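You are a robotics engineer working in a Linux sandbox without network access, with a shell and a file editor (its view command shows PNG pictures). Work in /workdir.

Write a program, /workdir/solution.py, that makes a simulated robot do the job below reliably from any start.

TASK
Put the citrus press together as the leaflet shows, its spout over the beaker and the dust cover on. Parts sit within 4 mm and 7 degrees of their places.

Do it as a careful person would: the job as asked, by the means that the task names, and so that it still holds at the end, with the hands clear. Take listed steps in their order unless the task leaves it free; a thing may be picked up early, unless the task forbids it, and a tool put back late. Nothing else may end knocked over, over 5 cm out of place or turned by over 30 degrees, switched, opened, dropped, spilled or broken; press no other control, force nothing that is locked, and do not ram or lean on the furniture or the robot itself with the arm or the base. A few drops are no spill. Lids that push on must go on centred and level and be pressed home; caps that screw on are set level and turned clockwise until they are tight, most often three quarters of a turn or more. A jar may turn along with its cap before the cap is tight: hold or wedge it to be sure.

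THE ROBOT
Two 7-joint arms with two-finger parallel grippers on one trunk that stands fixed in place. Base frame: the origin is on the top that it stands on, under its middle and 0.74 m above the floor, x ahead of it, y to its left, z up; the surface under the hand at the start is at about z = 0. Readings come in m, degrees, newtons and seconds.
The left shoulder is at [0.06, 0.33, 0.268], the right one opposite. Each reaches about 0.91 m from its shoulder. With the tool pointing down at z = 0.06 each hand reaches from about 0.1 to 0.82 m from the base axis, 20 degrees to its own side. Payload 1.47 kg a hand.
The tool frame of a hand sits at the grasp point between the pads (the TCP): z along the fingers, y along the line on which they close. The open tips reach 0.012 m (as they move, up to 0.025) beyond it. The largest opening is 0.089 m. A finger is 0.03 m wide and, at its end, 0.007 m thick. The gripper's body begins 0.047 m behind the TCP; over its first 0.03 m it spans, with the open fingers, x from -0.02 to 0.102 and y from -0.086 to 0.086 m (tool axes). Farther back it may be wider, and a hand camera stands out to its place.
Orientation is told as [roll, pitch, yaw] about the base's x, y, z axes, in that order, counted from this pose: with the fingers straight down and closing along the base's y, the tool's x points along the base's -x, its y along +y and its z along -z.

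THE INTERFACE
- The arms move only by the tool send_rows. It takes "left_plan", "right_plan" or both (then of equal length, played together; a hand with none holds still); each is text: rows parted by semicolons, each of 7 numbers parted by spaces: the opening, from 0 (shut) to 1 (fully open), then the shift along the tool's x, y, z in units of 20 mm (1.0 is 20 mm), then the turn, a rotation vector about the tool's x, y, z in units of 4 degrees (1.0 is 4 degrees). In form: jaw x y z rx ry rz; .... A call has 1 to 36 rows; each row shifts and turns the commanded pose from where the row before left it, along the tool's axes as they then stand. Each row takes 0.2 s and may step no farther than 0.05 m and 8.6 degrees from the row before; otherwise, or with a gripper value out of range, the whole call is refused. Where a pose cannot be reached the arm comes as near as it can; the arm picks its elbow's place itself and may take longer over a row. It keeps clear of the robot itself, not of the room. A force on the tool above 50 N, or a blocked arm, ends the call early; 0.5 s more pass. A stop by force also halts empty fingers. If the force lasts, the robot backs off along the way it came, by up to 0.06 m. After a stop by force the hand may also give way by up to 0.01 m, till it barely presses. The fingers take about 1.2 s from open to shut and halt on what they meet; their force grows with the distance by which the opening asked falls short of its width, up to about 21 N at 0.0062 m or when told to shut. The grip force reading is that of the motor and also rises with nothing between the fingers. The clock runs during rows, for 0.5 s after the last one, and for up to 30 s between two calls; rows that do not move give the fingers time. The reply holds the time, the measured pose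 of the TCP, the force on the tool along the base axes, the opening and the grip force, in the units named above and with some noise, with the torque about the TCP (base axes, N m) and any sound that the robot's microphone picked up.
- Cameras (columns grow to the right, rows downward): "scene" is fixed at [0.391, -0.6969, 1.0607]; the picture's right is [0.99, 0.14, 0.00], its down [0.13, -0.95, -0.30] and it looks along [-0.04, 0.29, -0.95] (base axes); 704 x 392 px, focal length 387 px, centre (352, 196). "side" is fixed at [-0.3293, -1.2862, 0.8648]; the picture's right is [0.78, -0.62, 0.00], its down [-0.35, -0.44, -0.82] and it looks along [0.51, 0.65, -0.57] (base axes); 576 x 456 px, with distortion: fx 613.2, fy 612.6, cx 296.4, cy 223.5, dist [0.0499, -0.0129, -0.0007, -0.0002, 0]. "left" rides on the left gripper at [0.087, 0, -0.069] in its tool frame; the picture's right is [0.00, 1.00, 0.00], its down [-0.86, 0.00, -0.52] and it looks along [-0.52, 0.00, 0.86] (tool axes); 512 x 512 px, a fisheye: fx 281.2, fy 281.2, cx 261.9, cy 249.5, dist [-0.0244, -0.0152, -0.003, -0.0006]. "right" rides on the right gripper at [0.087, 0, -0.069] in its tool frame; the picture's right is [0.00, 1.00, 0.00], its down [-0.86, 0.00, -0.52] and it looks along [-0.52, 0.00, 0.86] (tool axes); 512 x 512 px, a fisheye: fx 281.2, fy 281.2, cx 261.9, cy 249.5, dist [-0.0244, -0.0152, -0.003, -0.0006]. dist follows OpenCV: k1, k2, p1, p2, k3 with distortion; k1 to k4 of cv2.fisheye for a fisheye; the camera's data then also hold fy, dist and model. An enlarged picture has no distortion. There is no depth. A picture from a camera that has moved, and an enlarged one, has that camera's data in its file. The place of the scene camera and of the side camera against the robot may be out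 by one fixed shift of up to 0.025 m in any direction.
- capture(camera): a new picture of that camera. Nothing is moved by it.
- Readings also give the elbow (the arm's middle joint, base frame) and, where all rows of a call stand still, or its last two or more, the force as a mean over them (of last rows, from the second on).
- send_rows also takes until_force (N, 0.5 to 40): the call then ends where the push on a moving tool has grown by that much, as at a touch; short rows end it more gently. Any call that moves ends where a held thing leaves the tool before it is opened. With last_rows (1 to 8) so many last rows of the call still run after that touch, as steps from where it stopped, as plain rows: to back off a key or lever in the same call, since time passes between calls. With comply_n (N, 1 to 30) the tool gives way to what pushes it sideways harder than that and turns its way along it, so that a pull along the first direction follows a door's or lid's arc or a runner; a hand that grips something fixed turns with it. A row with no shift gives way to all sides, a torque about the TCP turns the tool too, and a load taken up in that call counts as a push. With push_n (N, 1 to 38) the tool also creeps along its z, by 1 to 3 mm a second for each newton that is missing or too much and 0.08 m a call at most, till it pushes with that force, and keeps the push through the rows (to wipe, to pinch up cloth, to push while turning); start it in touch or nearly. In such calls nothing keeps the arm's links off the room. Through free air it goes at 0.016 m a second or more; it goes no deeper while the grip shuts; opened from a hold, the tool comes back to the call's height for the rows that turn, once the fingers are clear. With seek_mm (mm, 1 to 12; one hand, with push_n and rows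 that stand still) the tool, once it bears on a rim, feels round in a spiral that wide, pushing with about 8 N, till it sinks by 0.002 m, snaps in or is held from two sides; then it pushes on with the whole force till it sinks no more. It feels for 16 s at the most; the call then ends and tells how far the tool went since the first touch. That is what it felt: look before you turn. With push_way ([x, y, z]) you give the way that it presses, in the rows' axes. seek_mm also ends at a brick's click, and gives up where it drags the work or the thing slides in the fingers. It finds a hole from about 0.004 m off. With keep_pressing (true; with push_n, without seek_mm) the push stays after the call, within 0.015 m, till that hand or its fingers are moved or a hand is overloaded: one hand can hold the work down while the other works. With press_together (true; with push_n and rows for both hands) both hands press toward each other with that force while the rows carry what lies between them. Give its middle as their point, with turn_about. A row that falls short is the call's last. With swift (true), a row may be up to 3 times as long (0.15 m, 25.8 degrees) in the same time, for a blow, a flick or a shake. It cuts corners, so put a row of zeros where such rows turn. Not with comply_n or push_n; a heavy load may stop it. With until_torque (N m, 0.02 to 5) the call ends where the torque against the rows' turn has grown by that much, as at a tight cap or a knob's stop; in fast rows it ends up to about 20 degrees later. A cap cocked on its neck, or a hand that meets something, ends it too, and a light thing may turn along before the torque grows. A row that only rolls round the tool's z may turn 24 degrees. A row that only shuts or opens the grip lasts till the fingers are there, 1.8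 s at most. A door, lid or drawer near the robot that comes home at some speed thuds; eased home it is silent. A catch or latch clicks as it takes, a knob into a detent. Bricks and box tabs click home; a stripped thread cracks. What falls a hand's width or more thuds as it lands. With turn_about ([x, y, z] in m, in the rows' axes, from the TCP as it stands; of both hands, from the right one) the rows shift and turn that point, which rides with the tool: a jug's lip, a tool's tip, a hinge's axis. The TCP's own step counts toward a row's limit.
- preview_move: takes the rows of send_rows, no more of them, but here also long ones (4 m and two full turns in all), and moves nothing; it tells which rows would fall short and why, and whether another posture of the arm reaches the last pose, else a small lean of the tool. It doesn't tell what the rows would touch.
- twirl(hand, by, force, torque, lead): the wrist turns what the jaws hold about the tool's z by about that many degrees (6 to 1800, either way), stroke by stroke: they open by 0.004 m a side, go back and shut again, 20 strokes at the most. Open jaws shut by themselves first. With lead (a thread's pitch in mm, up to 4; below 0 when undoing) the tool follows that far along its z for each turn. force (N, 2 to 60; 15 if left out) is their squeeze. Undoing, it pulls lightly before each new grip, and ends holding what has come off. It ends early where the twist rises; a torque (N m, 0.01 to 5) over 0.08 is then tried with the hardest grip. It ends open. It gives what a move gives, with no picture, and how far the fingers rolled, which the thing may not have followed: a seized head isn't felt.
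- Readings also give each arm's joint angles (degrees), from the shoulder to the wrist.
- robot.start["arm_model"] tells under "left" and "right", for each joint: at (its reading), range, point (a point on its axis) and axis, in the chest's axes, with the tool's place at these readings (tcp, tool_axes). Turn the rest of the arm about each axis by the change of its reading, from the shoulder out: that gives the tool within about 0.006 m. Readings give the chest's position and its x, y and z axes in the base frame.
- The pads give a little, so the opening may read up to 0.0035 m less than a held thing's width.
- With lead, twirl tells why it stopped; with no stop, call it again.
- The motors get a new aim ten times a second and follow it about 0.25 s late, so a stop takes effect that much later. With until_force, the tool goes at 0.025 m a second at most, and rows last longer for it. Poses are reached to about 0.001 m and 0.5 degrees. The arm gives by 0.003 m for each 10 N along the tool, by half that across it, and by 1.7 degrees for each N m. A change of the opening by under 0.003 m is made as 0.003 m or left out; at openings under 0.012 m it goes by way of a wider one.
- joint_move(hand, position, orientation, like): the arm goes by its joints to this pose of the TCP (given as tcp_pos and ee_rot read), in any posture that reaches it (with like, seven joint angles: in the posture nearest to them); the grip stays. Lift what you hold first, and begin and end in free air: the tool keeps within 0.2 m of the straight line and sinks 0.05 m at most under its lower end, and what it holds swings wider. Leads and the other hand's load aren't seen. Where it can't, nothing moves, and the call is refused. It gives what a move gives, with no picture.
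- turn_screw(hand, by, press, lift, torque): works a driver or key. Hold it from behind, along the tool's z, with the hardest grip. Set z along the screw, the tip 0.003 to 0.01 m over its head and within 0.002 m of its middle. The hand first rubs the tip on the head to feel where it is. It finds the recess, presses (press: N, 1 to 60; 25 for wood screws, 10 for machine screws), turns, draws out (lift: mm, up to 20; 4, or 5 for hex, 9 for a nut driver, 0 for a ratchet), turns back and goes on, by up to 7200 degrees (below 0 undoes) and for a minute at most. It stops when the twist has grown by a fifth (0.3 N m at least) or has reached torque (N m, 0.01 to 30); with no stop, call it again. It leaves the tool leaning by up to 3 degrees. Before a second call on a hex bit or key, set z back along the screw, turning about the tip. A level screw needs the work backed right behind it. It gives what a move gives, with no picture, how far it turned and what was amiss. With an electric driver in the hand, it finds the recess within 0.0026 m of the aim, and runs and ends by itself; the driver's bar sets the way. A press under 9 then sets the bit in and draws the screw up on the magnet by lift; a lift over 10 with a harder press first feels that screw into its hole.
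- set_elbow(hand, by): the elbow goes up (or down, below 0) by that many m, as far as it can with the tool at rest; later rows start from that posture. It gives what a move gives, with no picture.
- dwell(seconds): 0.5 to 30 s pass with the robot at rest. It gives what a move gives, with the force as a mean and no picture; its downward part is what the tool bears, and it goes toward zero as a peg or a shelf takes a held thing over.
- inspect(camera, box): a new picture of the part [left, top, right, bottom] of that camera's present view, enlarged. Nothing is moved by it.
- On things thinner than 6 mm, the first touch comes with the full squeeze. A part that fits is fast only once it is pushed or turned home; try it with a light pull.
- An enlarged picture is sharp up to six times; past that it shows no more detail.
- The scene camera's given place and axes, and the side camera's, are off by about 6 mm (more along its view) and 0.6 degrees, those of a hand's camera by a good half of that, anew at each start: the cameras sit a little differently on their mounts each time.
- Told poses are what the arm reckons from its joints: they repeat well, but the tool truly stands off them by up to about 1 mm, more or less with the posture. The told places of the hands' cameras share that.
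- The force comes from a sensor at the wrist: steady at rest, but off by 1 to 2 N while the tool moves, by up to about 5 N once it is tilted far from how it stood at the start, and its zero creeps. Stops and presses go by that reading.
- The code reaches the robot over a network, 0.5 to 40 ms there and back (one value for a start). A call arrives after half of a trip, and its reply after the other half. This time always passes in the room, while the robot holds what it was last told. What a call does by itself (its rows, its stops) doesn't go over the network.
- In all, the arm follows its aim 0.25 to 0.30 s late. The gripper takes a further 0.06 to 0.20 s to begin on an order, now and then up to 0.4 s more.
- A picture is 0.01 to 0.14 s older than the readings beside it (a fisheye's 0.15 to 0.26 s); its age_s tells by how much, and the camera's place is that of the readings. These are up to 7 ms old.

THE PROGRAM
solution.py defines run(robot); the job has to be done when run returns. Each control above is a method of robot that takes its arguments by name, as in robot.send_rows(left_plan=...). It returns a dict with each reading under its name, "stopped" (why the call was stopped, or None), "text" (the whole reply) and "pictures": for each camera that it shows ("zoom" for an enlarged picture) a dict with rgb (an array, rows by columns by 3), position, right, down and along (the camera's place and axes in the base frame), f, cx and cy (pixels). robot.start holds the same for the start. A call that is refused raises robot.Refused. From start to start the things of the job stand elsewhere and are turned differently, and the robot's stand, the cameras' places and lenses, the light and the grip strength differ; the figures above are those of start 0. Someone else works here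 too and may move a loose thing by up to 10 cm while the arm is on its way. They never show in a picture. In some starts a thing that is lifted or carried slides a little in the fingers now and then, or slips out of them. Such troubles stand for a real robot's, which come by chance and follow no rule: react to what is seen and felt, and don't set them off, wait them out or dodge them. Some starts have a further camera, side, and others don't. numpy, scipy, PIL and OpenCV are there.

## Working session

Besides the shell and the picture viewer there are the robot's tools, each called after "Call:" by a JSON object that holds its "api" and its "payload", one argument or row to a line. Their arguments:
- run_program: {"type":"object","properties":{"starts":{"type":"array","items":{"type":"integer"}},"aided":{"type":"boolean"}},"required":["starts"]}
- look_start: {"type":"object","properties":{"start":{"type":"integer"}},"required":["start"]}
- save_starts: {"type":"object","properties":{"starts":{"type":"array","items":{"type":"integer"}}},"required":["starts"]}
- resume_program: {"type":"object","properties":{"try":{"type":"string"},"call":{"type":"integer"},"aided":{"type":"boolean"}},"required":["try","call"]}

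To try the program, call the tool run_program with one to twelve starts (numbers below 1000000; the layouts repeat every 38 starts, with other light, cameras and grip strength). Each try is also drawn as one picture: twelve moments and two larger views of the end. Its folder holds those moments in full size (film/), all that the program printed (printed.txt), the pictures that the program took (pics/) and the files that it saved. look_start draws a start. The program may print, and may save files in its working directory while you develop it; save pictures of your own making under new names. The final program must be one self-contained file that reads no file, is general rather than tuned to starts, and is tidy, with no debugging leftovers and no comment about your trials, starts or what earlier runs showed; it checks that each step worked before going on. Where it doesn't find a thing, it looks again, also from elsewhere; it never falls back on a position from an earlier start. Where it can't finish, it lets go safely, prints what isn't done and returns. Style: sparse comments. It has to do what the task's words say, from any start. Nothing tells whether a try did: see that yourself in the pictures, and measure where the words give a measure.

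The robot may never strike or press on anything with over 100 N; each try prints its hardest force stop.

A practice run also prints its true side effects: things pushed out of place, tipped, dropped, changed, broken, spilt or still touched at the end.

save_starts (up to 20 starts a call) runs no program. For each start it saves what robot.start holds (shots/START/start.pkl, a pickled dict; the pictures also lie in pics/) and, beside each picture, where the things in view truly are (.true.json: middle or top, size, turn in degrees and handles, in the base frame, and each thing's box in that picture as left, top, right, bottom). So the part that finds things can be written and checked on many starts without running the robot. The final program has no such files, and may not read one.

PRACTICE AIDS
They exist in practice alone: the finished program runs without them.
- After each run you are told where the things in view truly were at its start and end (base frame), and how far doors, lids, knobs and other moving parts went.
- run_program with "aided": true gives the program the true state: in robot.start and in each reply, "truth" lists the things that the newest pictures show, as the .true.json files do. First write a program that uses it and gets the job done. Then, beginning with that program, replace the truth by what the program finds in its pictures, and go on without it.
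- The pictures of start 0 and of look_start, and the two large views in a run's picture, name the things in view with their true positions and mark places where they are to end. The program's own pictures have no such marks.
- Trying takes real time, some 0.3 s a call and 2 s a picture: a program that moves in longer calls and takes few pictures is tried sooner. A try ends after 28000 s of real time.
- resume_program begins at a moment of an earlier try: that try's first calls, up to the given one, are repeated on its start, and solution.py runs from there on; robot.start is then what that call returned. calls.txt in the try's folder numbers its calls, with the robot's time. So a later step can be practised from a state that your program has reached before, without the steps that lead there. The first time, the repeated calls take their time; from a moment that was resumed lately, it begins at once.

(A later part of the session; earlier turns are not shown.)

```bash
cd /workdir && ls && cat dev/build.sh && wc -l src/* dev/hook.py && dev/build.sh && wc -l solution.py
```

```text
__pycache__
dev
pics
runs
shots
solution.py
src
start0
tmp
#!/bin/bash
cd /workdir; cat src/10_geom.py src/20_parts.py src/30_vision.py src/40_arm.py src/45_plan.py dev/hook.py src/5*.py > solution.py; python -m py_compile solution.py && python -m pyflakes solution.py 2>/dev/null; wc -l solution.py
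  320 src/10_geom.py
  123 src/20_parts.py
  330 src/30_vision.py
  183 src/40_arm.py
  181 src/45_plan.py
  428 src/50_job.py
   56 dev/hook.py
 1621 total
1621 solution.py
1621 solution.py
```

```bash
cd /workdir && cat src/10_geom* src/20_parts*
```

```text
import collections
import itertools
import math

import cv2
import numpy as np
from scipy.optimize import least_squares
from scipy.spatial.transform import Rotation

MM = 0.001
SIDES = ('left', 'right')


# ---------------------------------------------------------------- poses

def frame(x=0.0, y=0.0, z=0.0, yaw=0.0):
    c, s = math.cos(math.radians(yaw)), math.sin(math.radians(yaw))
    return np.array([[c, -s, 0, x], [s, c, 0, y], [0, 0, 1, z], [0, 0, 0, 1.0]])


def twist(v):
    """Pose from a shift (m) and a rotation vector (rad)."""
    T = np.eye(4)
    T[:3, :3] = cv2.Rodrigues(np.array(v[3:], float))[0]
    T[:3, 3] = v[:3]
    return T


def turn(axis, degrees):
    return twist([0, 0, 0, *(np.radians(degrees) * np.eye(3)['xyz'.index(axis)])])


def lifted(T, dz):
    return frame(z=dz) @ T


def inv(T):
    U = np.eye(4)
    U[:3, :3] = T[:3, :3].T
    U[:3, 3] = -T[:3, :3].T @ T[:3, 3]
    return U


def apply(T, P):
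    return np.asarray(P) @ T[:3, :3].T + T[:3, 3]


def norm(v):
    return np.linalg.norm(v, axis=-1)


def wrap(a, period=360.0):
    return (a + period / 2) % period - period / 2


def yaw_of(T):
    return math.degrees(math.atan2(T[1, 0] - T[0, 1], T[0, 0] + T[1, 1]))


def tilt_of(T):
    return math.degrees(math.acos(np.clip(T[2, 2], -1, 1)))


def gap(A, B):
    """Distance (m) and angle (degrees) between two poses."""
    c = (np.trace(A[:3, :3].T @ B[:3, :3]) - 1) / 2
    return norm(A[:3, 3] - B[:3, 3]), math.degrees(math.acos(np.clip(c, -1, 1)))


# ---------------------------------------------------------------- shapes

class Shape:
    """Turned profiles (x, y, [(r, z), ...]) and tapered blocks (x, y, z0, z1, hx0, hy0, hx1, hy1), in mm.

    Blocks listed as marks are drawn but hide nothing."""

    def __init__(self, turned=(), blocks=(), marks=(), step=2.5):
        self.segments, self.planes, self.rings, lines = [], [], [], []
        for x, y, profile in turned:
            p = np.array(profile, float) * MM
            d = np.diff(p, axis=0)
            n = np.column_stack([d[:, 1], -d[:, 0]]) / norm(d)[:, None]
            closed = np.allclose(p[0], p[-1])
            for i in range(len(d)):
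                self.segments.append([x * MM, y * MM, *p[i], *p[i + 1], *n[i]])
                if p[i, 0] > 0 and (i or closed):
                    self.rings.append([x * MM, y * MM, *p[i], *n[i - 1], *n[i]])
        for k, (x, y, z0, z1, *half) in enumerate([*blocks, *marks]):
            half = (half * 2)[:4]
            signs = np.array([[1, 1], [-1, 1], [-1, -1], [1, -1]])
            lo = np.column_stack([signs * half[:2] + (x, y), [z0] * 4]) * MM
            hi = np.column_stack([signs * half[2:] + (x, y), [z1] * 4]) * MM
            lines += [(c[i - 1], c[i]) for c in (lo, hi) for i in range(4)] + list(zip(lo, hi))
            if k < len(blocks):
                n = np.cross(np.roll(lo, -1, 0) - lo, hi - lo)
                n = np.vstack([n / norm(n)[:, None], [0, 0, -1], [0, 0, 1]])
                self.planes.append(np.column_stack([n, (n * np.vstack([lo, lo[:1], hi[:1]])).sum(1)]))
        self.segments = np.array(self.segments).reshape(-1, 8)
        self.planes = np.array(self.planes).reshape(-1, 6, 4)
        self.step = step * MM
        P, D, outline = [np.zeros((0, 3))], [np.zeros((0, 3))], [np.zeros((0, 2, 3))]
        for a, b in lines:
            if norm(b - a) > 2.5 * MM:
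                p, d = self.along(a, b)
                P, D, outline = P + [p], D + [d], outline + [np.zeros((len(p), 2, 3))]
        for x, y, r, z, *n in self.rings:
            a = np.linspace(0, 2 * np.pi, int(np.clip(2 * np.pi * r / self.step, 16, 96)), endpoint=False)
            c, s, o = np.cos(a), np.sin(a), np.ones(len(a))
            P.append(np.column_stack([x + r * c, y + r * s, z * o]))
            D.append(np.column_stack([-s, c, 0 * o]))
            smooth = n[0] * n[2] + n[1] * n[3] > 0.85
            outline.append(smooth * np.stack([np.column_stack([u * c, u * s, v * o]) for u, v in (n[:2], n[2:])], 1))
        self.points, self.tangents, self.faces = np.vstack(P), np.vstack(D), np.vstack(outline)
        lo, hi = self.points.min(0), self.points.max(0)
        self.middle = (lo + hi) / 2
        self.radius = norm(self.points - self.middle).max()

    def along(self, a, b):
        n = int(np.clip(round(norm(b - a) / self.step), 2, 30))
        return a + np.outer((np.arange(n) + 0.5) / n, b - a), np.tile((b - a) / norm(b - a), (n, 1))

    def edges(self, eye):
        """Points and directions of the creases and of the outline as seen from eye."""
        facing = (self.faces * (eye - self.points)[:, None]).sum(2)
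        keep = facing[:, 0] * facing[:, 1] <= 0
        P, D = [self.points[keep]], [self.tangents[keep]]
        for x, y, r0, z0, r1, z1, nr, nz in self.segments:
            if abs(nr) < 0.05 or nr < 0 or abs(z1 - z0) < 2.5 * MM:
                continue
            c = (r0 - nz / nr * (eye[2] - z0)) / max(math.hypot(eye[0] - x, eye[1] - y), 1e-6)
            if abs(c) < 1:
                for side in (-1, 1):
                    a = math.atan2(eye[1] - y, eye[0] - x) + side * math.acos(c)
                    ends = [np.array([x + r * math.cos(a), y + r * math.sin(a), z]) for r, z in ((r0, z0), (r1, z1))]
                    p, d = self.along(*ends)
                    P, D = P + [p], D + [d]
        return np.vstack(P), np.vstack(D)

    def cast(self, eye, rays):
        """Distance from eye along each unit ray to the first surface."""
        best = np.full(len(rays), np.inf)
        to = self.middle - eye
        near = np.flatnonzero(to @ to - (rays @ to) ** 2 < self.radius ** 2)
        d = rays[near]
        dx, dy, dz = d.T[:, :, None]
        hits = [np.full((len(d), 1), np.inf)]
        with np.errstate(all='ignore'):
            if len(self.segments):
                x, y, r0, z0, r1, z1 = self.segments.T[:6]
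                ox, oy, flat = eye[0] - x, eye[1] - y, z0 == z1
                t = (z0 - eye[2]) / dz
                r = np.hypot(ox + t * dx, oy + t * dy)
                hits.append(np.where(flat & ((r - r0) * (r - r1) <= 0), t, np.inf))
                k = (r1 - r0) / (z1 - z0)
                e = r0 + k * (eye[2] - z0)
                a, b = dx * dx + dy * dy - (k * dz) ** 2, ox * dx + oy * dy - e * k * dz
                root = np.sqrt(b * b - a * (ox * ox + oy * oy - e * e))
                for t in ((-b - root) / a, (-b + root) / a):
                    z = eye[2] + t * dz
                    hits.append(np.where(~flat & ((z - z0) * (z - z1) <= 0), t, np.inf))
            if len(self.planes):
                slope = np.einsum('ni,bfi->nbf', d, self.planes[..., :3]) + 1e-12
                t = (self.planes[..., 3] - self.planes[..., :3] @ eye) / slope
                enter, leave = np.where(slope < 0, t, -np.inf).max(2), np.where(slope > 0, t, np.inf).min(2)
                hits.append(np.where(enter < leave, enter, np.inf))
        t = np.hstack(hits)
        best[near] = np.where(t > 0, t, np.inf).min(1)
        return best


def depth_to(bodies, eye, rays):
    """Distance along rays (base frame) to the nearest of the (shape, pose) bodies."""
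    best = np.full(len(rays), np.inf)
    for shape, T in bodies:
        best = np.minimum(best, shape.cast(apply(inv(T), eye), rays @ T[:3, :3]))
    return best


class Group:
    """Bodies that are treated as one shape."""

    def __init__(self, bodies):
        self.bodies = bodies
        self.points = np.vstack([apply(T, shape.points) for shape, T in bodies])
        self.middle, self.radius = np.array([0, 0, self.points[:, 2].max()]), bodies[0][0].radius

    def edges(self, eye):
        edges = [(*shape.edges(apply(inv(T), eye)), T) for shape, T in self.bodies]
        return np.vstack([apply(T, P) for P, _, T in edges]), np.vstack([D @ T[:3, :3].T for _, D, T in edges])

    def cast(self, eye, rays):
        return depth_to(self.bodies, eye, rays)


def covered(view, bodies):
    """A mask of the pixels that the bodies take up."""
    uv = np.mgrid[2:view.w:4, 2:view.h:4].T
    hit = np.isfinite(depth_to(bodies, view.eye, view.rays(uv.reshape(-1, 2)))).reshape(uv.shape[:2])
    return cv2.resize(hit.astype(np.uint8), (view.w, view.h))


# ---------------------------------------------------------------- pictures

class View:
    def __init__(self, picture, mount=np.eye(4), hand=(), side=None):
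        self.hand, self.side = list(hand), side
        self.rgb = np.ascontiguousarray(picture['rgb'])
        self.h, self.w = self.rgb.shape[:2]
        self.told = np.eye(4)
        self.told[:3] = np.column_stack([picture[k] for k in ('right', 'down', 'along', 'position')])
        u, _, vt = np.linalg.svd(self.told[:3, :3])
        self.told[:3, :3] = u @ vt
        self.f = np.array([picture['f'], picture.get('fy', picture['f'])])
        self.centre = np.array([picture['cx'], picture['cy']]) - 0.5
        self.fisheye = picture.get('model') == 'fisheye'
        self.k = list(picture['dist']) if picture.get('dist') is not None else [0.0] * 4
        self.fields = {}
        self.set_mount(mount)

    def set_mount(self, mount):
        self.mount, self.pose = mount, self.told @ mount
        self.eye = self.pose[:3, 3]

    def project(self, P):
        q = (np.asarray(P) - self.eye) @ self.pose[:3, :3]
        r = np.hypot(q[..., 0], q[..., 1]) + 1e-12
        if self.fisheye:
            a = np.minimum(np.arctan2(r, q[..., 2]), 1.45)
            s = a * (1 + sum(k * a ** (2 * i + 2) for i, k in enumerate(self.k)))
        else:
            a = np.minimum(r / np.maximum(q[..., 2], 1e-6), 1.5 if self.k[0] else 50)
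            s = a * (1 + self.k[0] * a ** 2 + self.k[1] * a ** 4)
        return q[..., :2] * (s / r)[..., None] * self.f + self.centre

    def rays(self, uv):
        q = (np.asarray(uv, float) - self.centre) / self.f
        s = norm(q) + 1e-12
        a = s.copy()
        for _ in range(8):
            a = s / np.maximum(1 + sum(k * a ** (2 * i + 2) for i, k in enumerate(self.k[:4 if self.fisheye else 2])), 0.7)
        a = a if self.fisheye else np.arctan(a)
        d = np.concatenate([q * (np.sin(a) / s)[..., None], np.cos(a)[..., None]], -1)
        return d @ self.pose[:3, :3].T

    def on_plane(self, uv, z):
        d = self.rays(uv)
        return self.eye + d * ((z - self.eye[2]) / np.minimum(d[..., 2], -0.02))[..., None]

    def inside(self, uv, margin=3):
        ok = (uv.min(-1) >= margin) & (uv[..., 0] < self.w - 1 - margin) & (uv[..., 1] < self.h - 1 - margin)
        return ok & (norm(uv - self.centre) < 0.54 * self.w - margin) if self.fisheye else ok

    def scale(self, P):
        """Pixels a metre at P."""
        return self.f[0] / norm(np.asarray(P) - self.eye)

    def unhidden(self):
        """A mask of the pixels that the gripper leaves free."""
        if 'free' not in self.fields:
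            self.fields['free'] = 1 - cv2.dilate(covered(self, self.hand), np.ones((9, 9)))
        return self.fields['free']

    def glare(self, uv):
        """Which of the points lie where the picture is burnt out."""
        if 'white' not in self.fields:
            self.fields['white'] = cv2.erode((self.rgb.min(2) > 243).astype(np.uint8), np.ones((3, 3)))
        return self.sample(self.fields['white'], uv) > 0

    def gradients(self):
        if 'g' not in self.fields:
            g = cv2.GaussianBlur(np.log(self.rgb.astype(np.float32) + 25), (0, 0), 0.9)
            gx, gy = (cv2.Sobel(g, cv2.CV_32F, *d, scale=0.125) for d in ((1, 0), (0, 1)))
            self.fields['g'] = gx, gy, float(np.median(np.sqrt((gx * gx + gy * gy).sum(2))[::3, ::3])) + 0.002
        return self.fields['g']

    def grain(self, blur):
        """Edge direction as a doubled angle, its length saturating with contrast."""
        key = round(2 * math.log2(max(blur, 0.7)))
        if key not in self.fields:
            gx, gy, noise = self.gradients()
            xx, yy, xy = (gx * gx).sum(2), (gy * gy).sum(2), (gx * gy).sum(2)
            field = np.dstack([xx - yy, 2 * xy]) / (xx + yy + (4 * noise) ** 2)[..., None]
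            self.fields[key] = cv2.GaussianBlur(field, (0, 0), 2 ** (key / 2))
        return self.fields[key]

    def sample(self, image, uv):
        flat = uv.reshape(-1, 2).astype(np.float32)
        n = len(flat)
        grid = np.resize(flat, (max(1, -(-n // 1024)), 1024, 2)) if n else np.zeros((1, 1, 2), np.float32)
        out = cv2.remap(image, grid, None, cv2.INTER_LINEAR)
        return out.reshape(-1, *image.shape[2:])[:n].reshape(*uv.shape[:-1], *image.shape[2:])

    def visible_edges(self, shape, T, hiding=()):
        """The shape's edge points and directions (own frame) that this view can see."""
        P, D = shape.edges(apply(inv(T), self.eye))
        W = apply(T, P)
        keep = self.inside(self.project(W)) & (W[:, 2] > -2 * MM)
        P, D, W = P[keep], D[keep], W[keep]
        dist = norm(W - self.eye)
        keep = depth_to([(shape, T), *self.hand, *hiding], self.eye, (W - self.eye) / dist[:, None]) > dist - 0.4 * MM
        return P[keep], D[keep]

    def normals(self, T, P, D):
        uv = self.project(apply(T, P))
        t = self.project(apply(T, P + 0.2 * MM * D)) - uv
        return uv, np.column_stack([-t[:, 1], t[:, 0]]) / (norm(t)[:, None] + 1e-9)

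    def match(self, uv, n, reach):
        """For each point the likeliest edge along its normal: offset in pixels and weight."""
        gx, gy, noise = self.gradients()
        s = np.arange(-math.ceil(reach) - 1, math.ceil(reach) + 2)
        at = uv[:, None] + s[None, :, None] * n[:, None]
        x, y, nx, ny = self.sample(gx, at), self.sample(gy, at), n[:, :1, None], n[:, 1:, None]
        e, cross = norm(x * nx + y * ny), norm(y * nx - x * ny)
        a, m, b = e[:, :-2], e[:, 1:-1], e[:, 2:]
        offset = s[1:-1] + np.clip(0.5 * (a - b) / np.minimum(a - 2 * m + b, -1e-9), -0.5, 0.5)
        good = (m >= a) & (m > b) & (m > 2 * noise) & (cross[:, 1:-1] < 0.5 * m) & (abs(offset) < reach)
        strength = good * m / (m + 6 * noise)
        pick = np.arange(len(uv)), (strength * np.exp(-2 * (offset / reach) ** 2)).argmax(1)
        return offset[pick], strength[pick]


# ---------------------------------------------------------------- the kit (mm)

def solid(*profile):
    return 0, 0, [(0, 0), *profile]


SPOUT = [(0, -80.5, 3, 6, 9.9, 19.5), (8.4, -80.5, 6, 16.5, 1.5, 19.5), (-8.4, -80.5, 6, 16.5, 1.5, 19.5)]
TRAY = 0, -102, [(0, 0), (40, 0), (40, 12), (37, 12), (35.8, 10), (35.8, 6), (0, 6)]
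BOSS = [(30, 95), (30, 101), (28, 103), (0, 103)]
DRIVE = [(0, 0, 103, 111.5, 4, 4), (0, 0, 111.5, 113, 4, 4, 2.5, 2.5)]
SHAPES = {
    'base': Shape([solid((62, 0), (62, 10), (61, 10), (61, 91), (61.1, 91), (61.1, 95), *BOSS), TRAY],
                  [*DRIVE, (14.1, -55.4, 95, 102, 3, 3), (-14.1, -55.4, 95, 102, 3, 3)]),
    'dish': Shape([solid((35, 0), (35, 19), (31, 19), (31, 4), (0, 4))]),
    'beaker': Shape([solid((28, 0), (28.6, 64.5), (27.1, 66), (25.4, 66), (25, 4), (0, 4))]),
    'spindle': Shape([solid((9, 0), (9, 30), (8, 31), (0, 31))],
                     [(0, 0, 31, 51.5, 5, 5), (0, 0, 51.5, 53, 5, 5, 3.5, 3.5)], step=1.5),
    'bowl': Shape([(0, 0, [(10, 9), (62, 9), (62, 45), (58, 45), (58, 13), (14.5, 13), (14.5, 31), (10, 31), (10, 9)])],
                  SPOUT),
    'strainer': Shape([(0, 0, [(10.3, 0), (56, 0), (56, 28.5), (54.7, 30), (52, 30), (52, 4), (10.3, 4), (10.3, 0)])]),
    'paddle': Shape([solid((13, 0), (13, 12), (0, 12))], [(0, 0, 0.5, 11.4, 46, 2)], [(0, 0, 12, 12, 5.4, 5.4)], 1.8),
    'small cone': Shape([solid((24, 0), (24, 3), (20, 3), (20, 13), (17.6, 20), (11.5, 30), (2, 38), (0, 38))]),
    'large cone': Shape([solid((28.5, 0), (28.5, 13), (24.4, 24), (16.5, 36), (1, 48), (0, 48))]),
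    'cover': Shape([solid((61.5, 0), (61.5, 42), (43, 65), (11, 65), (11, 70), (12.8, 70), (12.8, 85), (11.8, 86),
                          (0, 86))]),
}
PAINTED = {**SHAPES, 'cover': Shape([(0, 0, [(0, 70), (12.8, 70), (12.8, 86), (0, 86)])]),
           'base': Shape([solid((61, 0), (61, 95), (0, 95))])}
# what shows a part's turn, and the body that may hide it
KEYS = {'bowl': (Shape(blocks=SPOUT, step=1.5), Shape([solid((62, 0), (62, 45), (0, 45))])),
        'paddle': (Shape(blocks=[(0, 0, 0.5, 11.4, 46, 2)], step=1.5), Shape([solid((13, 0), (13, 12), (0, 12))]))}
FEATURES = {'tray': Shape([TRAY]), 'drive': Shape([(0, 0, BOSS)], DRIVE, step=1.2)}
LEAFLET = Shape(blocks=[(0, 0, 0, 297, 210, 1)], step=10)

# colour, the radius of its patch, how far the patch's middle may lie off, turns to try
Part = collections.namedtuple('Part', 'colour blob slack yaws')
PARTS = {
    'base': Part('dark', 60, 35, range(0, 360, 12)),
    'dish': Part('green', 35, 14, [0]),
    'beaker': Part('blue', 32, 14, [0]),
    'spindle': Part('dark', 10, 12, range(0, 90, 15)),
    'bowl': Part('cream', 60, 30, range(0, 360, 12)),
    'strainer': Part('metal', 50, 30, [0]),
    'paddle': Part('green', 14, 12, range(0, 180, 10)),
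    'small cone': Part('yellow', 22, 10, [0]),
    'large cone': Part('orange', 28, 10, [0]),
    'cover': Part('dark', 14, 10, [0]),
}

# In the leaflet's order: y and z of the seat on the base, the height where the part first meets it, its symmetry,
# and what shows where the seat is.
Seat = collections.namedtuple('Seat', 'y z entry period anchor')
SEATS = {
    'dish': Seat(-102, 6, 12, 15, 'tray'),
    'beaker': Seat(-102, 10, 25, 15, 'dish'),
    'spindle': Seat(0, 103, 113, 90, 'drive'),
    'bowl': Seat(0, 95, 147, 360, 'spindle'),
    'strainer': Seat(0, 126, 156, 15, 'spindle'),
    'paddle': Seat(0, 134, 156, 180, 'spindle'),
    'small cone': Seat(0, 146, 156, 15, 'spindle'),
    'large cone': Seat(0, 149, 178, 15, 'small cone'),
    'cover': Seat(0, 140, 160, 15, 'large cone'),
}

# the pinch's distance from the axis, its width, the lowest place for the fingertips, the hand's turns
Pinch = collections.namedtuple('Pinch', 'y width floor yaws')
ANY_WAY = range(0, 360, 15)
PINCHES = {
    'dish': [Pinch(31.1, 7.9, 8, ANY_WAY), Pinch(-31.1, 7.9, 8, ANY_WAY), Pinch(0, 70, 8, ANY_WAY)],
    'beaker': [Pinch(0, 57, 42, ANY_WAY)],
    'spindle': [Pinch(0, 10, 33.5, range(0, 360, 90))],
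    'bowl': [Pinch(0, 29, 16, range(30, 151, 15))],
    'strainer': [Pinch(52.9, 6.2, 16.5, ANY_WAY), Pinch(-52.9, 6.2, 16.5, ANY_WAY)],
    'paddle': [Pinch(0, 26, 2, (0, 15, 30, 150, 165, 180, 195, 210, 330, 345))],
    'small cone': [Pinch(0, 40, 4.5, ANY_WAY)],
    'large cone': [Pinch(0, 57, 2, ANY_WAY)],
    'cover': [Pinch(0, 25.6, 69, ANY_WAY)],
}

# upright posts (x, y, radius, top) that cover the parts that one post fits badly
POSTS = {
    'base': [(0, 0, 62, 103), (0, 0, 7, 113), (0, -102, 40, 12)],
    'bowl': [(0, 0, 62, 45), (0, -72, 12, 17), (0, -91, 13, 17)],
    'paddle': [(0, 0, 13, 12)] + [(x, 0, 6, 12) for x in (-41, -30, -19, 19, 30, 41)],
    'cover': [(0, 0, 62, 52), (0, 0, 52, 65), (0, 0, 13, 86)],
}


def seat_of(name):
    return frame(0, SEATS[name].y * MM, SEATS[name].z * MM)


# ---------------------------------------------------------------- the gripper

def tip_reach(width):
    """How far the fingertips stand beyond the tool point."""
    return math.sqrt(0.055 ** 2 - (width / 2 - 0.0085) ** 2) - 0.03


def knuckle(width):
    return [np.interp(width, [0, 0.036, 0.062, 0.089], v) for v in ([49, 64, 73, 84], [-38, -45, -53, -63])]


def gripper_shape(width):
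    h, tip, (ky, kz) = width / 2 / MM, tip_reach(width) / MM, knuckle(width)
    blocks = [(0, 0, -200, -47, 34, 50, 22, 50)]
    for s in (-1, 1):
        blocks += [(0, s * (h + 3.5), tip - 9, tip + 1, 16, 4.5), (0, s * (h + 6), tip - 40, tip - 9, 16, 7),
                   (0, s * (h + 7), -50, tip - 34, 20, 24, 19, 12), (0, s * (ky - 18), kz - 10, kz + 14, 16, 22)]
    return Shape(blocks=blocks, step=100)


def gripper_balls(width):
    """Spheres (x, y, z, radius) that cover the hand; the first 12 are the fingers."""
    h, tip, (ky, kz) = width / 2 / MM, tip_reach(width) / MM, knuckle(width)
    balls = [(x, s * (h + r), tip - z, r) for s in (-1, 1) for x in (-11, 11) for r, z in ((4, 4), (6, 15), (7, 30))]
    balls += [(0, s * (h + 7 + f * (ky - h - 17)), tip - 40 + f * (kz - tip + 40), 17) for s in (-1, 1) for f in (0, 0.5, 1)]
    balls += [(0, y, z, r) for y in (-27, 0, 27) for z, r in ((-69, 26), (-95, 30), (-120, 33))]
    balls += [(0, 0, z, 50) for z in (-160, -200, -240, -280)]
    balls += [(87, 0, -75, 21), (60, 0, -97, 13), (-45, 0, -88, 22), (-45, 0, -108, 22)]
    return np.array(balls) * MM
```

```bash
cd /workdir && cat src/30_vision*
```

```text
# ---------------------------------------------------------------- seeing

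FAIR = 0.3
TABLE = np.array([[-0.04, -1.0], [0.72, 1.0]])
FLAT = np.array([20 * MM, 20 * MM, 0, 0, 0, 0.5])
STEADY = np.array([2 * MM, 2 * MM, 0, 0, 0, 0.002])
TURNING = np.array([0.2 * MM, 0.2 * MM, 0, 0, 0, 0.1])
FREE = np.array([4 * MM] * 3 + [0.1] * 3)
SLIDING = np.array([3 * MM, 0.5 * MM, 3 * MM, 0, 0, 0])
ROCKING = np.array([3 * MM, 0.5 * MM, 3 * MM, 0.01, 0.08, 0.02])
MOUNT_PLAY = np.array([4 * MM] * 3 + [0.008] * 3)
ARM_PLAY = np.array([0.15 * MM] * 3 + [0.0003] * 3)


def ramp(v, a, b):
    return np.clip((v - a) / (b - a), 0, 1)


# red and blue against green, brightness (all as logs against the table) and texture
COLOURS = {
    'dark': lambda r, b, l, t: ramp(l, -0.2, -0.7) * ramp(abs(r) + abs(b), 0.45, 0.3),
    'green': lambda r, b, l, t: ramp(r, -0.06, -0.18) * ramp(b, -0.06, -0.2),
    'blue': lambda r, b, l, t: ramp(r, -0.1, -0.22) * ramp(b, -0.03, 0.05),
    'yellow': lambda r, b, l, t: ramp(b, -0.3, -0.7) * ramp(r, -0.15, 0) * ramp(r, 0.42, 0.3),
    'orange': lambda r, b, l, t: ramp(b, -0.3, -0.6) * ramp(r, 0.28, 0.42),
    'cream': lambda r, b, l, t: ramp(b, -0.02, -0.08) * ramp(b, -0.35, -0.25) * ramp(l, -0.4, 0) * ramp(r, -0.08, 0),
    'metal': lambda r, b, l, t: ramp(t, 0.25, 0.6) * ramp(abs(r) + abs(b), 0.25, 0.12) * ramp(l, -0.9, -0.5),
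    'vivid': lambda r, b, l, t: np.maximum(ramp(np.hypot(r, b), 0.25, 0.45), ramp(l, -0.7, -0.95)),
}


def grid(lo, hi, step):
    x, y = np.meshgrid(np.arange(lo[0], hi[0] + 1e-9, step), np.arange(lo[1], hi[1] + 1e-9, step), indexing='ij')
    return np.stack([x, y, 0 * x], -1)


def on_table(P):
    return (P[..., :2] > TABLE[0]).all(-1) & (P[..., :2] < TABLE[1]).all(-1)


def spun(T, yaw, point=(0, 0, 0)):
    """T turned about the upright through one of its points."""
    A = frame(*apply(T, point))
    return A @ frame(yaw=yaw) @ inv(A) @ T


def nudged(T, x, axes=np.eye(4), point=(0, 0, 0)):
    """T shifted and turned about one of its points, along the given axes."""
    A = axes.copy()
    A[:3, 3] = apply(T, point)
    return A @ twist(x) @ inv(A) @ T


def tint(view):
    if 'tint' not in view.fields:
        L = np.log(cv2.GaussianBlur(view.rgb.astype(np.float32), (0, 0), 1.0) + 10)
        uv = grid((4, 4), (view.w, view.h), 12)[..., :2].reshape(-1, 2)
        bare = view.inside(uv) & on_table(view.on_plane(uv, 0)) & (view.sample(view.unhidden(), uv) > 0)
        L -= np.median(view.sample(L, uv[bare] if bare.any() else uv), 0)
        gx, gy, noise = view.gradients()
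        e = norm(np.hypot(gx, gy))
        texture = cv2.GaussianBlur(e / (e + 3 * noise), (0, 0), 3)
        view.fields['tint'] = L[..., 0] - L[..., 1], L[..., 2] - L[..., 1], L.mean(2), texture
    return view.fields['tint']


def colour_map(view, colour):
    if colour not in view.fields:
        view.fields[colour] = COLOURS[colour](*tint(view)).astype(np.float32)
    return view.fields[colour]


def in_sight(view, P, hiding=()):
    d = norm(P - view.eye)
    return view.inside(view.project(P)) & (depth_to([*view.hand, *hiding], view.eye, (P - view.eye) / d[:, None]) > d)


def colour_match(view, name, T, hiding=()):
    """How much of the part's outline is filled with its colour, less the share of that colour just outside."""
    shape, middle = PAINTED[name], apply(T, PAINTED[name].middle)
    r = 1.5 * shape.radius * view.scale(middle)
    uv = (view.project(middle) + grid((-r, -r), (r, r), r / 20)[..., :2])
    rays = view.rays(uv.reshape(-1, 2))
    own = depth_to([(shape, T)], view.eye, rays).reshape(uv.shape[:2])
    other = depth_to([*view.hand, *hiding], view.eye, rays).reshape(uv.shape[:2])
    body = np.isfinite(own).astype(np.uint8)
    inner = (own < other) & view.inside(uv)
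    outer = (cv2.dilate(body, np.ones((7, 7))) > cv2.dilate(body, np.ones((3, 3)))) & np.isinf(other) & view.inside(uv)
    if inner.sum() < 0.3 * body.sum() + 1:
        return 0.0
    value = view.sample(colour_map(view, PARTS[name].colour), uv)
    return max(0.0, value[inner].mean() - 0.7 * value[outer].sum() / (outer.sum() + 1))


def search(views, shape, T, radius, step, yaws=(0,), hiding=()):
    """For each turn, the shift over the table where the edges agree best: (score, pose), best first."""
    shifts = grid((-radius, -radius), (radius, radius), step).reshape(-1, 1, 3)
    found = []
    for yaw in yaws:
        U, score = spun(T, yaw, shape.middle * (tilt_of(T) > 45)), np.zeros(len(shifts))
        for view in views:
            P, D = view.visible_edges(shape, U, hiding)
            skip = len(P) // (40000 // len(shifts) + 40) + 1
            n = view.normals(U, P[::skip], D[::skip])[1]
            want = np.column_stack([n[:, 0] ** 2 - n[:, 1] ** 2, 2 * n[:, 0] * n[:, 1]])
            field = view.grain(0.6 * step * view.scale(apply(T, shape.middle)))
            score += skip * ((view.sample(field, view.project(apply(U, P[::skip]) + shifts)) * want).sum(2) - 0.04).sum(1)
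        found.append((score.max(), frame(*shifts[score.argmax(), 0]) @ U))
    return sorted(found, key=lambda f: -f[0])


def adjust(sightings, sigma, reaches):
    """The parameters (about 0, by sigma) that lay the shapes' edges on those seen, and the share found of each.

    A sighting is (view, shape, what hides it, the indices of its parameters, their map to its pose)."""
    sigma = np.array(sigma, float)
    x = np.zeros(len(sigma))
    for reach in reaches:
        H, g, support = np.eye(len(x)), -x, []
        for view, shape, hiding, index, pose in sightings:
            T = pose((x * sigma)[index])
            P, D = view.visible_edges(shape, T, hiding)
            scale = view.scale(apply(T, shape.middle))
            uv, n = view.normals(T, P, D)
            pixels = max(reach * scale, 1.6)
            offset, strength = view.match(uv, n, pixels)
            J = np.zeros((len(P), len(x)))
            for i in np.array(index)[sigma[index] > 0]:
                moved = pose((x * sigma + 1e-5 * (np.arange(len(x)) == i))[index])
                J[:, i] = ((view.project(apply(moved, P)) - uv) * n).sum(1) * sigma[i] / 1e-5
            w = strength / (1 + (offset / (0.4 * pixels)) ** 2) / (1 + (0.5 * MM * scale) ** 2)
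            H, g = H + J.T @ (J * w[:, None]), g + J.T @ (w * offset)
            found = np.sqrt(strength) * (abs(offset) < 0.7 + 0.35 * MM * scale)
            support.append(found.sum() / (len(P) + 8 - 0.6 * (view.glare(uv) & (found == 0)).sum()))
        x += np.linalg.solve(H, g)
    return x * sigma, np.array(support)


def fit(views, shape, T, hiding=(), sigma=FLAT, reach=3 * MM, axes=None, point=(0, 0, 0)):
    """The pose near T that the edges show, and their share that supports it in each view."""
    if axes is None:
        axes = T if tilt_of(T) < 10 else np.eye(4)
    x, support = adjust([(v, shape, hiding, list(range(6)), lambda x: nudged(T, x, axes, point)) for v in views],
                        sigma, np.geomspace(reach, 0.7 * MM, 6))
    return nudged(T, x, axes, point), support


def refind(view, shape, T, hiding, radius, yaws=(0,), sigma=FLAT):
    """The best supported pose within the radius of T, and that support."""
    starts = [T] + [U for _, U in search([view], shape, T, radius, max(radius / 7, MM), yaws, hiding)[:2]]
    U, support = max((fit([view], shape, U, hiding, sigma, 2.5 * MM) for U in starts), key=lambda f: f[1][0])
    return U, support[0]


def fit_turn(view, name, T, hiding=()):
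    """T turned about its axis to where the part's spout or blades show, and their support; 1 for other parts."""
    if name not in KEYS or tilt_of(T) > 20:
        return T, 1.0
    key, hull = KEYS[name]
    fits = (fit([view], key, T @ frame(yaw=a), [*hiding, (hull, T)], TURNING, 2 * MM, T) for a in range(-12, 13, 2))
    U, support = max(fits, key=lambda f: f[1][0])
    return U, support[0]


def fit_held(view, name, hand, hold, usual):
    """The pose of a held part and its support. The part is sought lower, then tilted, while that is less than usual."""
    pinch, best = apply(inv(hold), (0, 0, 0.018)), (None, -1)
    for tilt, slide in itertools.product((None, 0, -0.12, 0.12, -0.25, 0.25), (0, 3, 6, 9, 12, -3, 16)):
        T, sigma = nudged(hand @ hold, (0, 0, slide * MM, 0, tilt or 0, 0), hand, pinch), SLIDING if tilt is None else ROCKING
        for _ in range(1 + (name in KEYS)):
            T, support = fit([view], SHAPES[name], T, (), sigma, 2.5 * MM, hand, pinch)
            T, key = fit_turn(view, name, T)
        score = (support[0] - 0.03 * (tilt is not None)) * (key > FAIR)
        if score > best[1]:
            best = T, score
        if best[1] >= 0.87 * usual:
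            break
    return best


def fit_in_depth(view, shape, T):
    """The pose as one picture shows it by itself, the height left free."""
    return max((fit([view], shape, lifted(T, z * MM), (), FLAT + (0, 0, 8 * MM, 0, 0, 0), 4 * MM) for z in (0, -7, 7)),
               key=lambda f: f[1][0])


def align(sightings, bodies):
    """Rough corrections to the mounts that make the (view, name, pose) sightings of each body agree."""
    def residuals(x):
        mounts, places = x[:12].reshape(2, 6), dict(zip(bodies, x[12:].reshape(-1, 2)))
        errors = [(mounts / MOUNT_PLAY).ravel()]
        for view, name, T in sightings:
            shape, rest = bodies[name]
            p = apply(T, shape.middle)
            moved = view.pose @ twist(mounts[SIDES.index(view.side)]) @ inv(view.pose)
            e, ray = apply(moved, p) - apply(rest, shape.middle) - (*places[name], 0), p - view.eye
            errors.append((e - (1 - shape.radius / norm(ray)) * ray * (e @ ray) / (ray @ ray)) / MM)
        return np.concatenate(errors)

    x = least_squares(residuals, np.zeros(12 + 2 * len(bodies)), loss='soft_l1', x_scale=MM).x
    return x[:12].reshape(2, 6), x[12:].reshape(-1, 2)


def calibrate(sightings, bodies, views):
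    """Mend the views' mounts by (view, name, pose) sightings of still bodies; gives their poses and the support."""
    mounts, places = align(sightings, bodies)
    poses = {name: frame(*place) @ bodies[name][1] for name, place in zip(bodies, places)}
    blocks = [*SIDES, *bodies, *views]
    sigma = np.concatenate([MOUNT_PLAY] * len(SIDES) + [FLAT] * len(bodies) + [ARM_PLAY] * len(views))

    def sighting(view, name):
        def pose(x):
            return view.pose @ inv(view.pose @ twist(x[:6] + x[12:])) @ nudged(poses[name], x[6:12])
        return view, bodies[name][0], (), [6 * blocks.index(b) + i for b in (view.side, name, view) for i in range(6)], pose

    for reach in (4 * MM, 2.5 * MM, 0):
        for view in views:
            view.set_mount(view.mount @ twist(mounts[SIDES.index(view.side)]))
        if reach:
            x, support = adjust([sighting(v, n) for v, n, _ in sightings], sigma, np.geomspace(reach, 0.7 * MM, 7))
            mounts = x = x.reshape(-1, 6)
            poses = {name: nudged(T, x[blocks.index(name)]) for name, T in poses.items()}
    return poses, support


def seeds(view, name, height, count):
    """Places on the table where the part's colour gathers."""
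    part, step = PARTS[name], 4 * MM
    G = grid(*TABLE, step) + (0, 0, height)
    uv = view.project(G)
    value = view.sample(colour_map(view, part.colour) * view.unhidden(), uv) * view.inside(uv)
    size = part.blob * MM / step
    value = cv2.GaussianBlur(value, (0, 0), 0.5 * size) - 0.8 * cv2.GaussianBlur(value, (0, 0), 1.3 * size)
    peaks = (value >= cv2.dilate(value, np.ones((int(size) * 2 + 1,) * 2))) & (value > 0.06)
    return G[peaks][np.argsort(-value[peaks])][:count] * (1, 1, 0)


def judge(views, name, T, radius, yaws, hiding=()):
    """How well the part matches, in the views that show the place, at its best pose near T; and that pose."""
    shape, middle = SHAPES[name], apply(T, PAINTED[name].middle)
    views = [v for v in views if in_sight(v, middle + 0.01 * np.vstack([np.eye(3), -np.eye(3)]), hiding).sum() > 3]
    if not views:
        return 0.0, T
    step = max(radius / 7, 1.2 / max(v.scale(middle) for v in views))
    T = search(views, shape, T, radius, step, yaws, hiding)[0][1]
    if max(colour_match(v, name, T, hiding) for v in views) < 0.08:
        return 0.0, T
    if len(yaws) > 1:
        T = search(views, shape, T, 2 * step, 0.7 * step, range(-8, 9, 2), hiding)[0][1]
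    T, support = fit(views, shape, T, hiding, reach=max(1.5 * step, 3 * MM))
    weight = [v.scale(middle) ** 4 * (1.02 - v.glare(v.project(apply(T, shape.points))).mean()) ** 2 for v in views]
    return np.average(support * np.sqrt([colour_match(v, name, T, hiding) for v in views]), weights=weight), T


def turns(name, T):
    return PARTS[name].yaws if tilt_of(T) < 10 or tilt_of(T) > 170 else range(0, 360, 15)


def detect(view, name, rests=(np.eye(4),), hiding=()):
    """Every likely pose of the part in one picture: (quality, pose, view)."""
    found = []
    for rest in rests:
        middle = apply(rest, PAINTED[name].middle)
        for p in seeds(view, name, middle[2], 2 if PARTS[name].blob > 40 else 5):
            T = frame(*(p - middle * (1, 1, 0))) @ rest
            found.append((*judge([view], name, T, PARTS[name].slack * MM, turns(name, rest), hiding), view))
    return [f for f in found if f[0] > 0.12]


def clusters(name, found):
    """Sightings grouped by place, the weightiest group first and each with its best sighting first."""
    groups = []
    for f in sorted(found, key=lambda f: -f[0]):
        for group in groups:
            d, a = norm(apply(f[1] - group[0][1], PAINTED[name].middle)), abs(tilt_of(f[1]) - tilt_of(group[0][1]))
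            if d < 0.02 and a < 20:
                group.append(f)
                break
        else:
            groups.append([f])
    return sorted(groups, key=lambda g: -sum(f[0] ** 2 * 0.7 ** i for i, f in enumerate(g)))


def ranked(views, name, groups, hiding=()):
    """The groups' poses, judged in all views together: (quality, pose), best first."""
    return sorted((judge(views, name, g[0][1], 10 * MM, turns(name, g[0][1]), hiding) for g in groups[:4]),
                  key=lambda f: -f[0])


def bare_in(view, P, bodies):
    """Which points the view shows with neither the gripper nor the bodies there or close by."""
    uv, free = view.project(P), view.unhidden() * (1 - cv2.dilate(covered(view, bodies), np.ones((7, 7))))
    return view.inside(uv) & (view.sample(free, uv) > 0)


def find_easels(views, bodies):
    """Where the leaflets stand: the middle of each one's foot, its y pointing to the back."""
    step = 4 * MM
    G = grid((0.3, -1.2), (0.7, 1.2), step)
    rise, looks = np.zeros(G.shape[:2]), np.zeros(G.shape[:2])
    for view in views:
        paper, table = (view.sample(tint(view)[2], view.project(G + d)) for d in ((0.003, 0, 0.006), (-0.009, 0, 0)))
        weight = bare_in(view, G, bodies) * view.scale(G) ** 4
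        rise, looks = rise + weight * ramp(paper - table, 0.05, 0.2), looks + weight
    foot = np.where(looks > 0, rise / (looks + 1e-9), 0.3)
    j, lines, easels = np.arange(105), [], []
    for yaw in range(-12, 13):
        kernel = np.zeros((31, len(j)))
        kernel[15 - np.round((j - 52) * math.tan(math.radians(yaw))).astype(int), j] = 1 / len(j)
        lines.append(cv2.filter2D(foot, -1, kernel, borderType=cv2.BORDER_CONSTANT))
    lines = np.array(lines)
    while lines.max() > 0.55:
        k, i, j = np.unravel_index(lines.argmax(), lines.shape)
        lines[:, :, max(0, j - 100):j + 100] = 0
        T = frame(*G[i, j], k - 12 - 90) @ turn('x', -30)
        easels.append(fit(views, LEAFLET, T, bodies, reach=15 * MM)[0] @ turn('x', 30))
    return easels


def find_clutter(views, bodies):
    """Spots where something that is none of the given bodies stands up from the table."""
    G = (grid(*TABLE, 0.01) + (0, 0, 0.05)).reshape(-1, 3)
    looks, marks = np.zeros(len(G)), np.zeros(len(G))
    for view in views:
        seen = bare_in(view, G, bodies) & (norm(G - view.eye) < 1.7 * (view.eye[2] - 0.05))
        vivid = cv2.dilate(colour_map(view, 'vivid'), np.ones((5, 5)))
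        looks, marks = looks + seen, marks + seen * (view.sample(vivid, view.project(G)) > 0.5)
    return G[(marks >= 2) & (marks > 0.6 * looks), :2]
```

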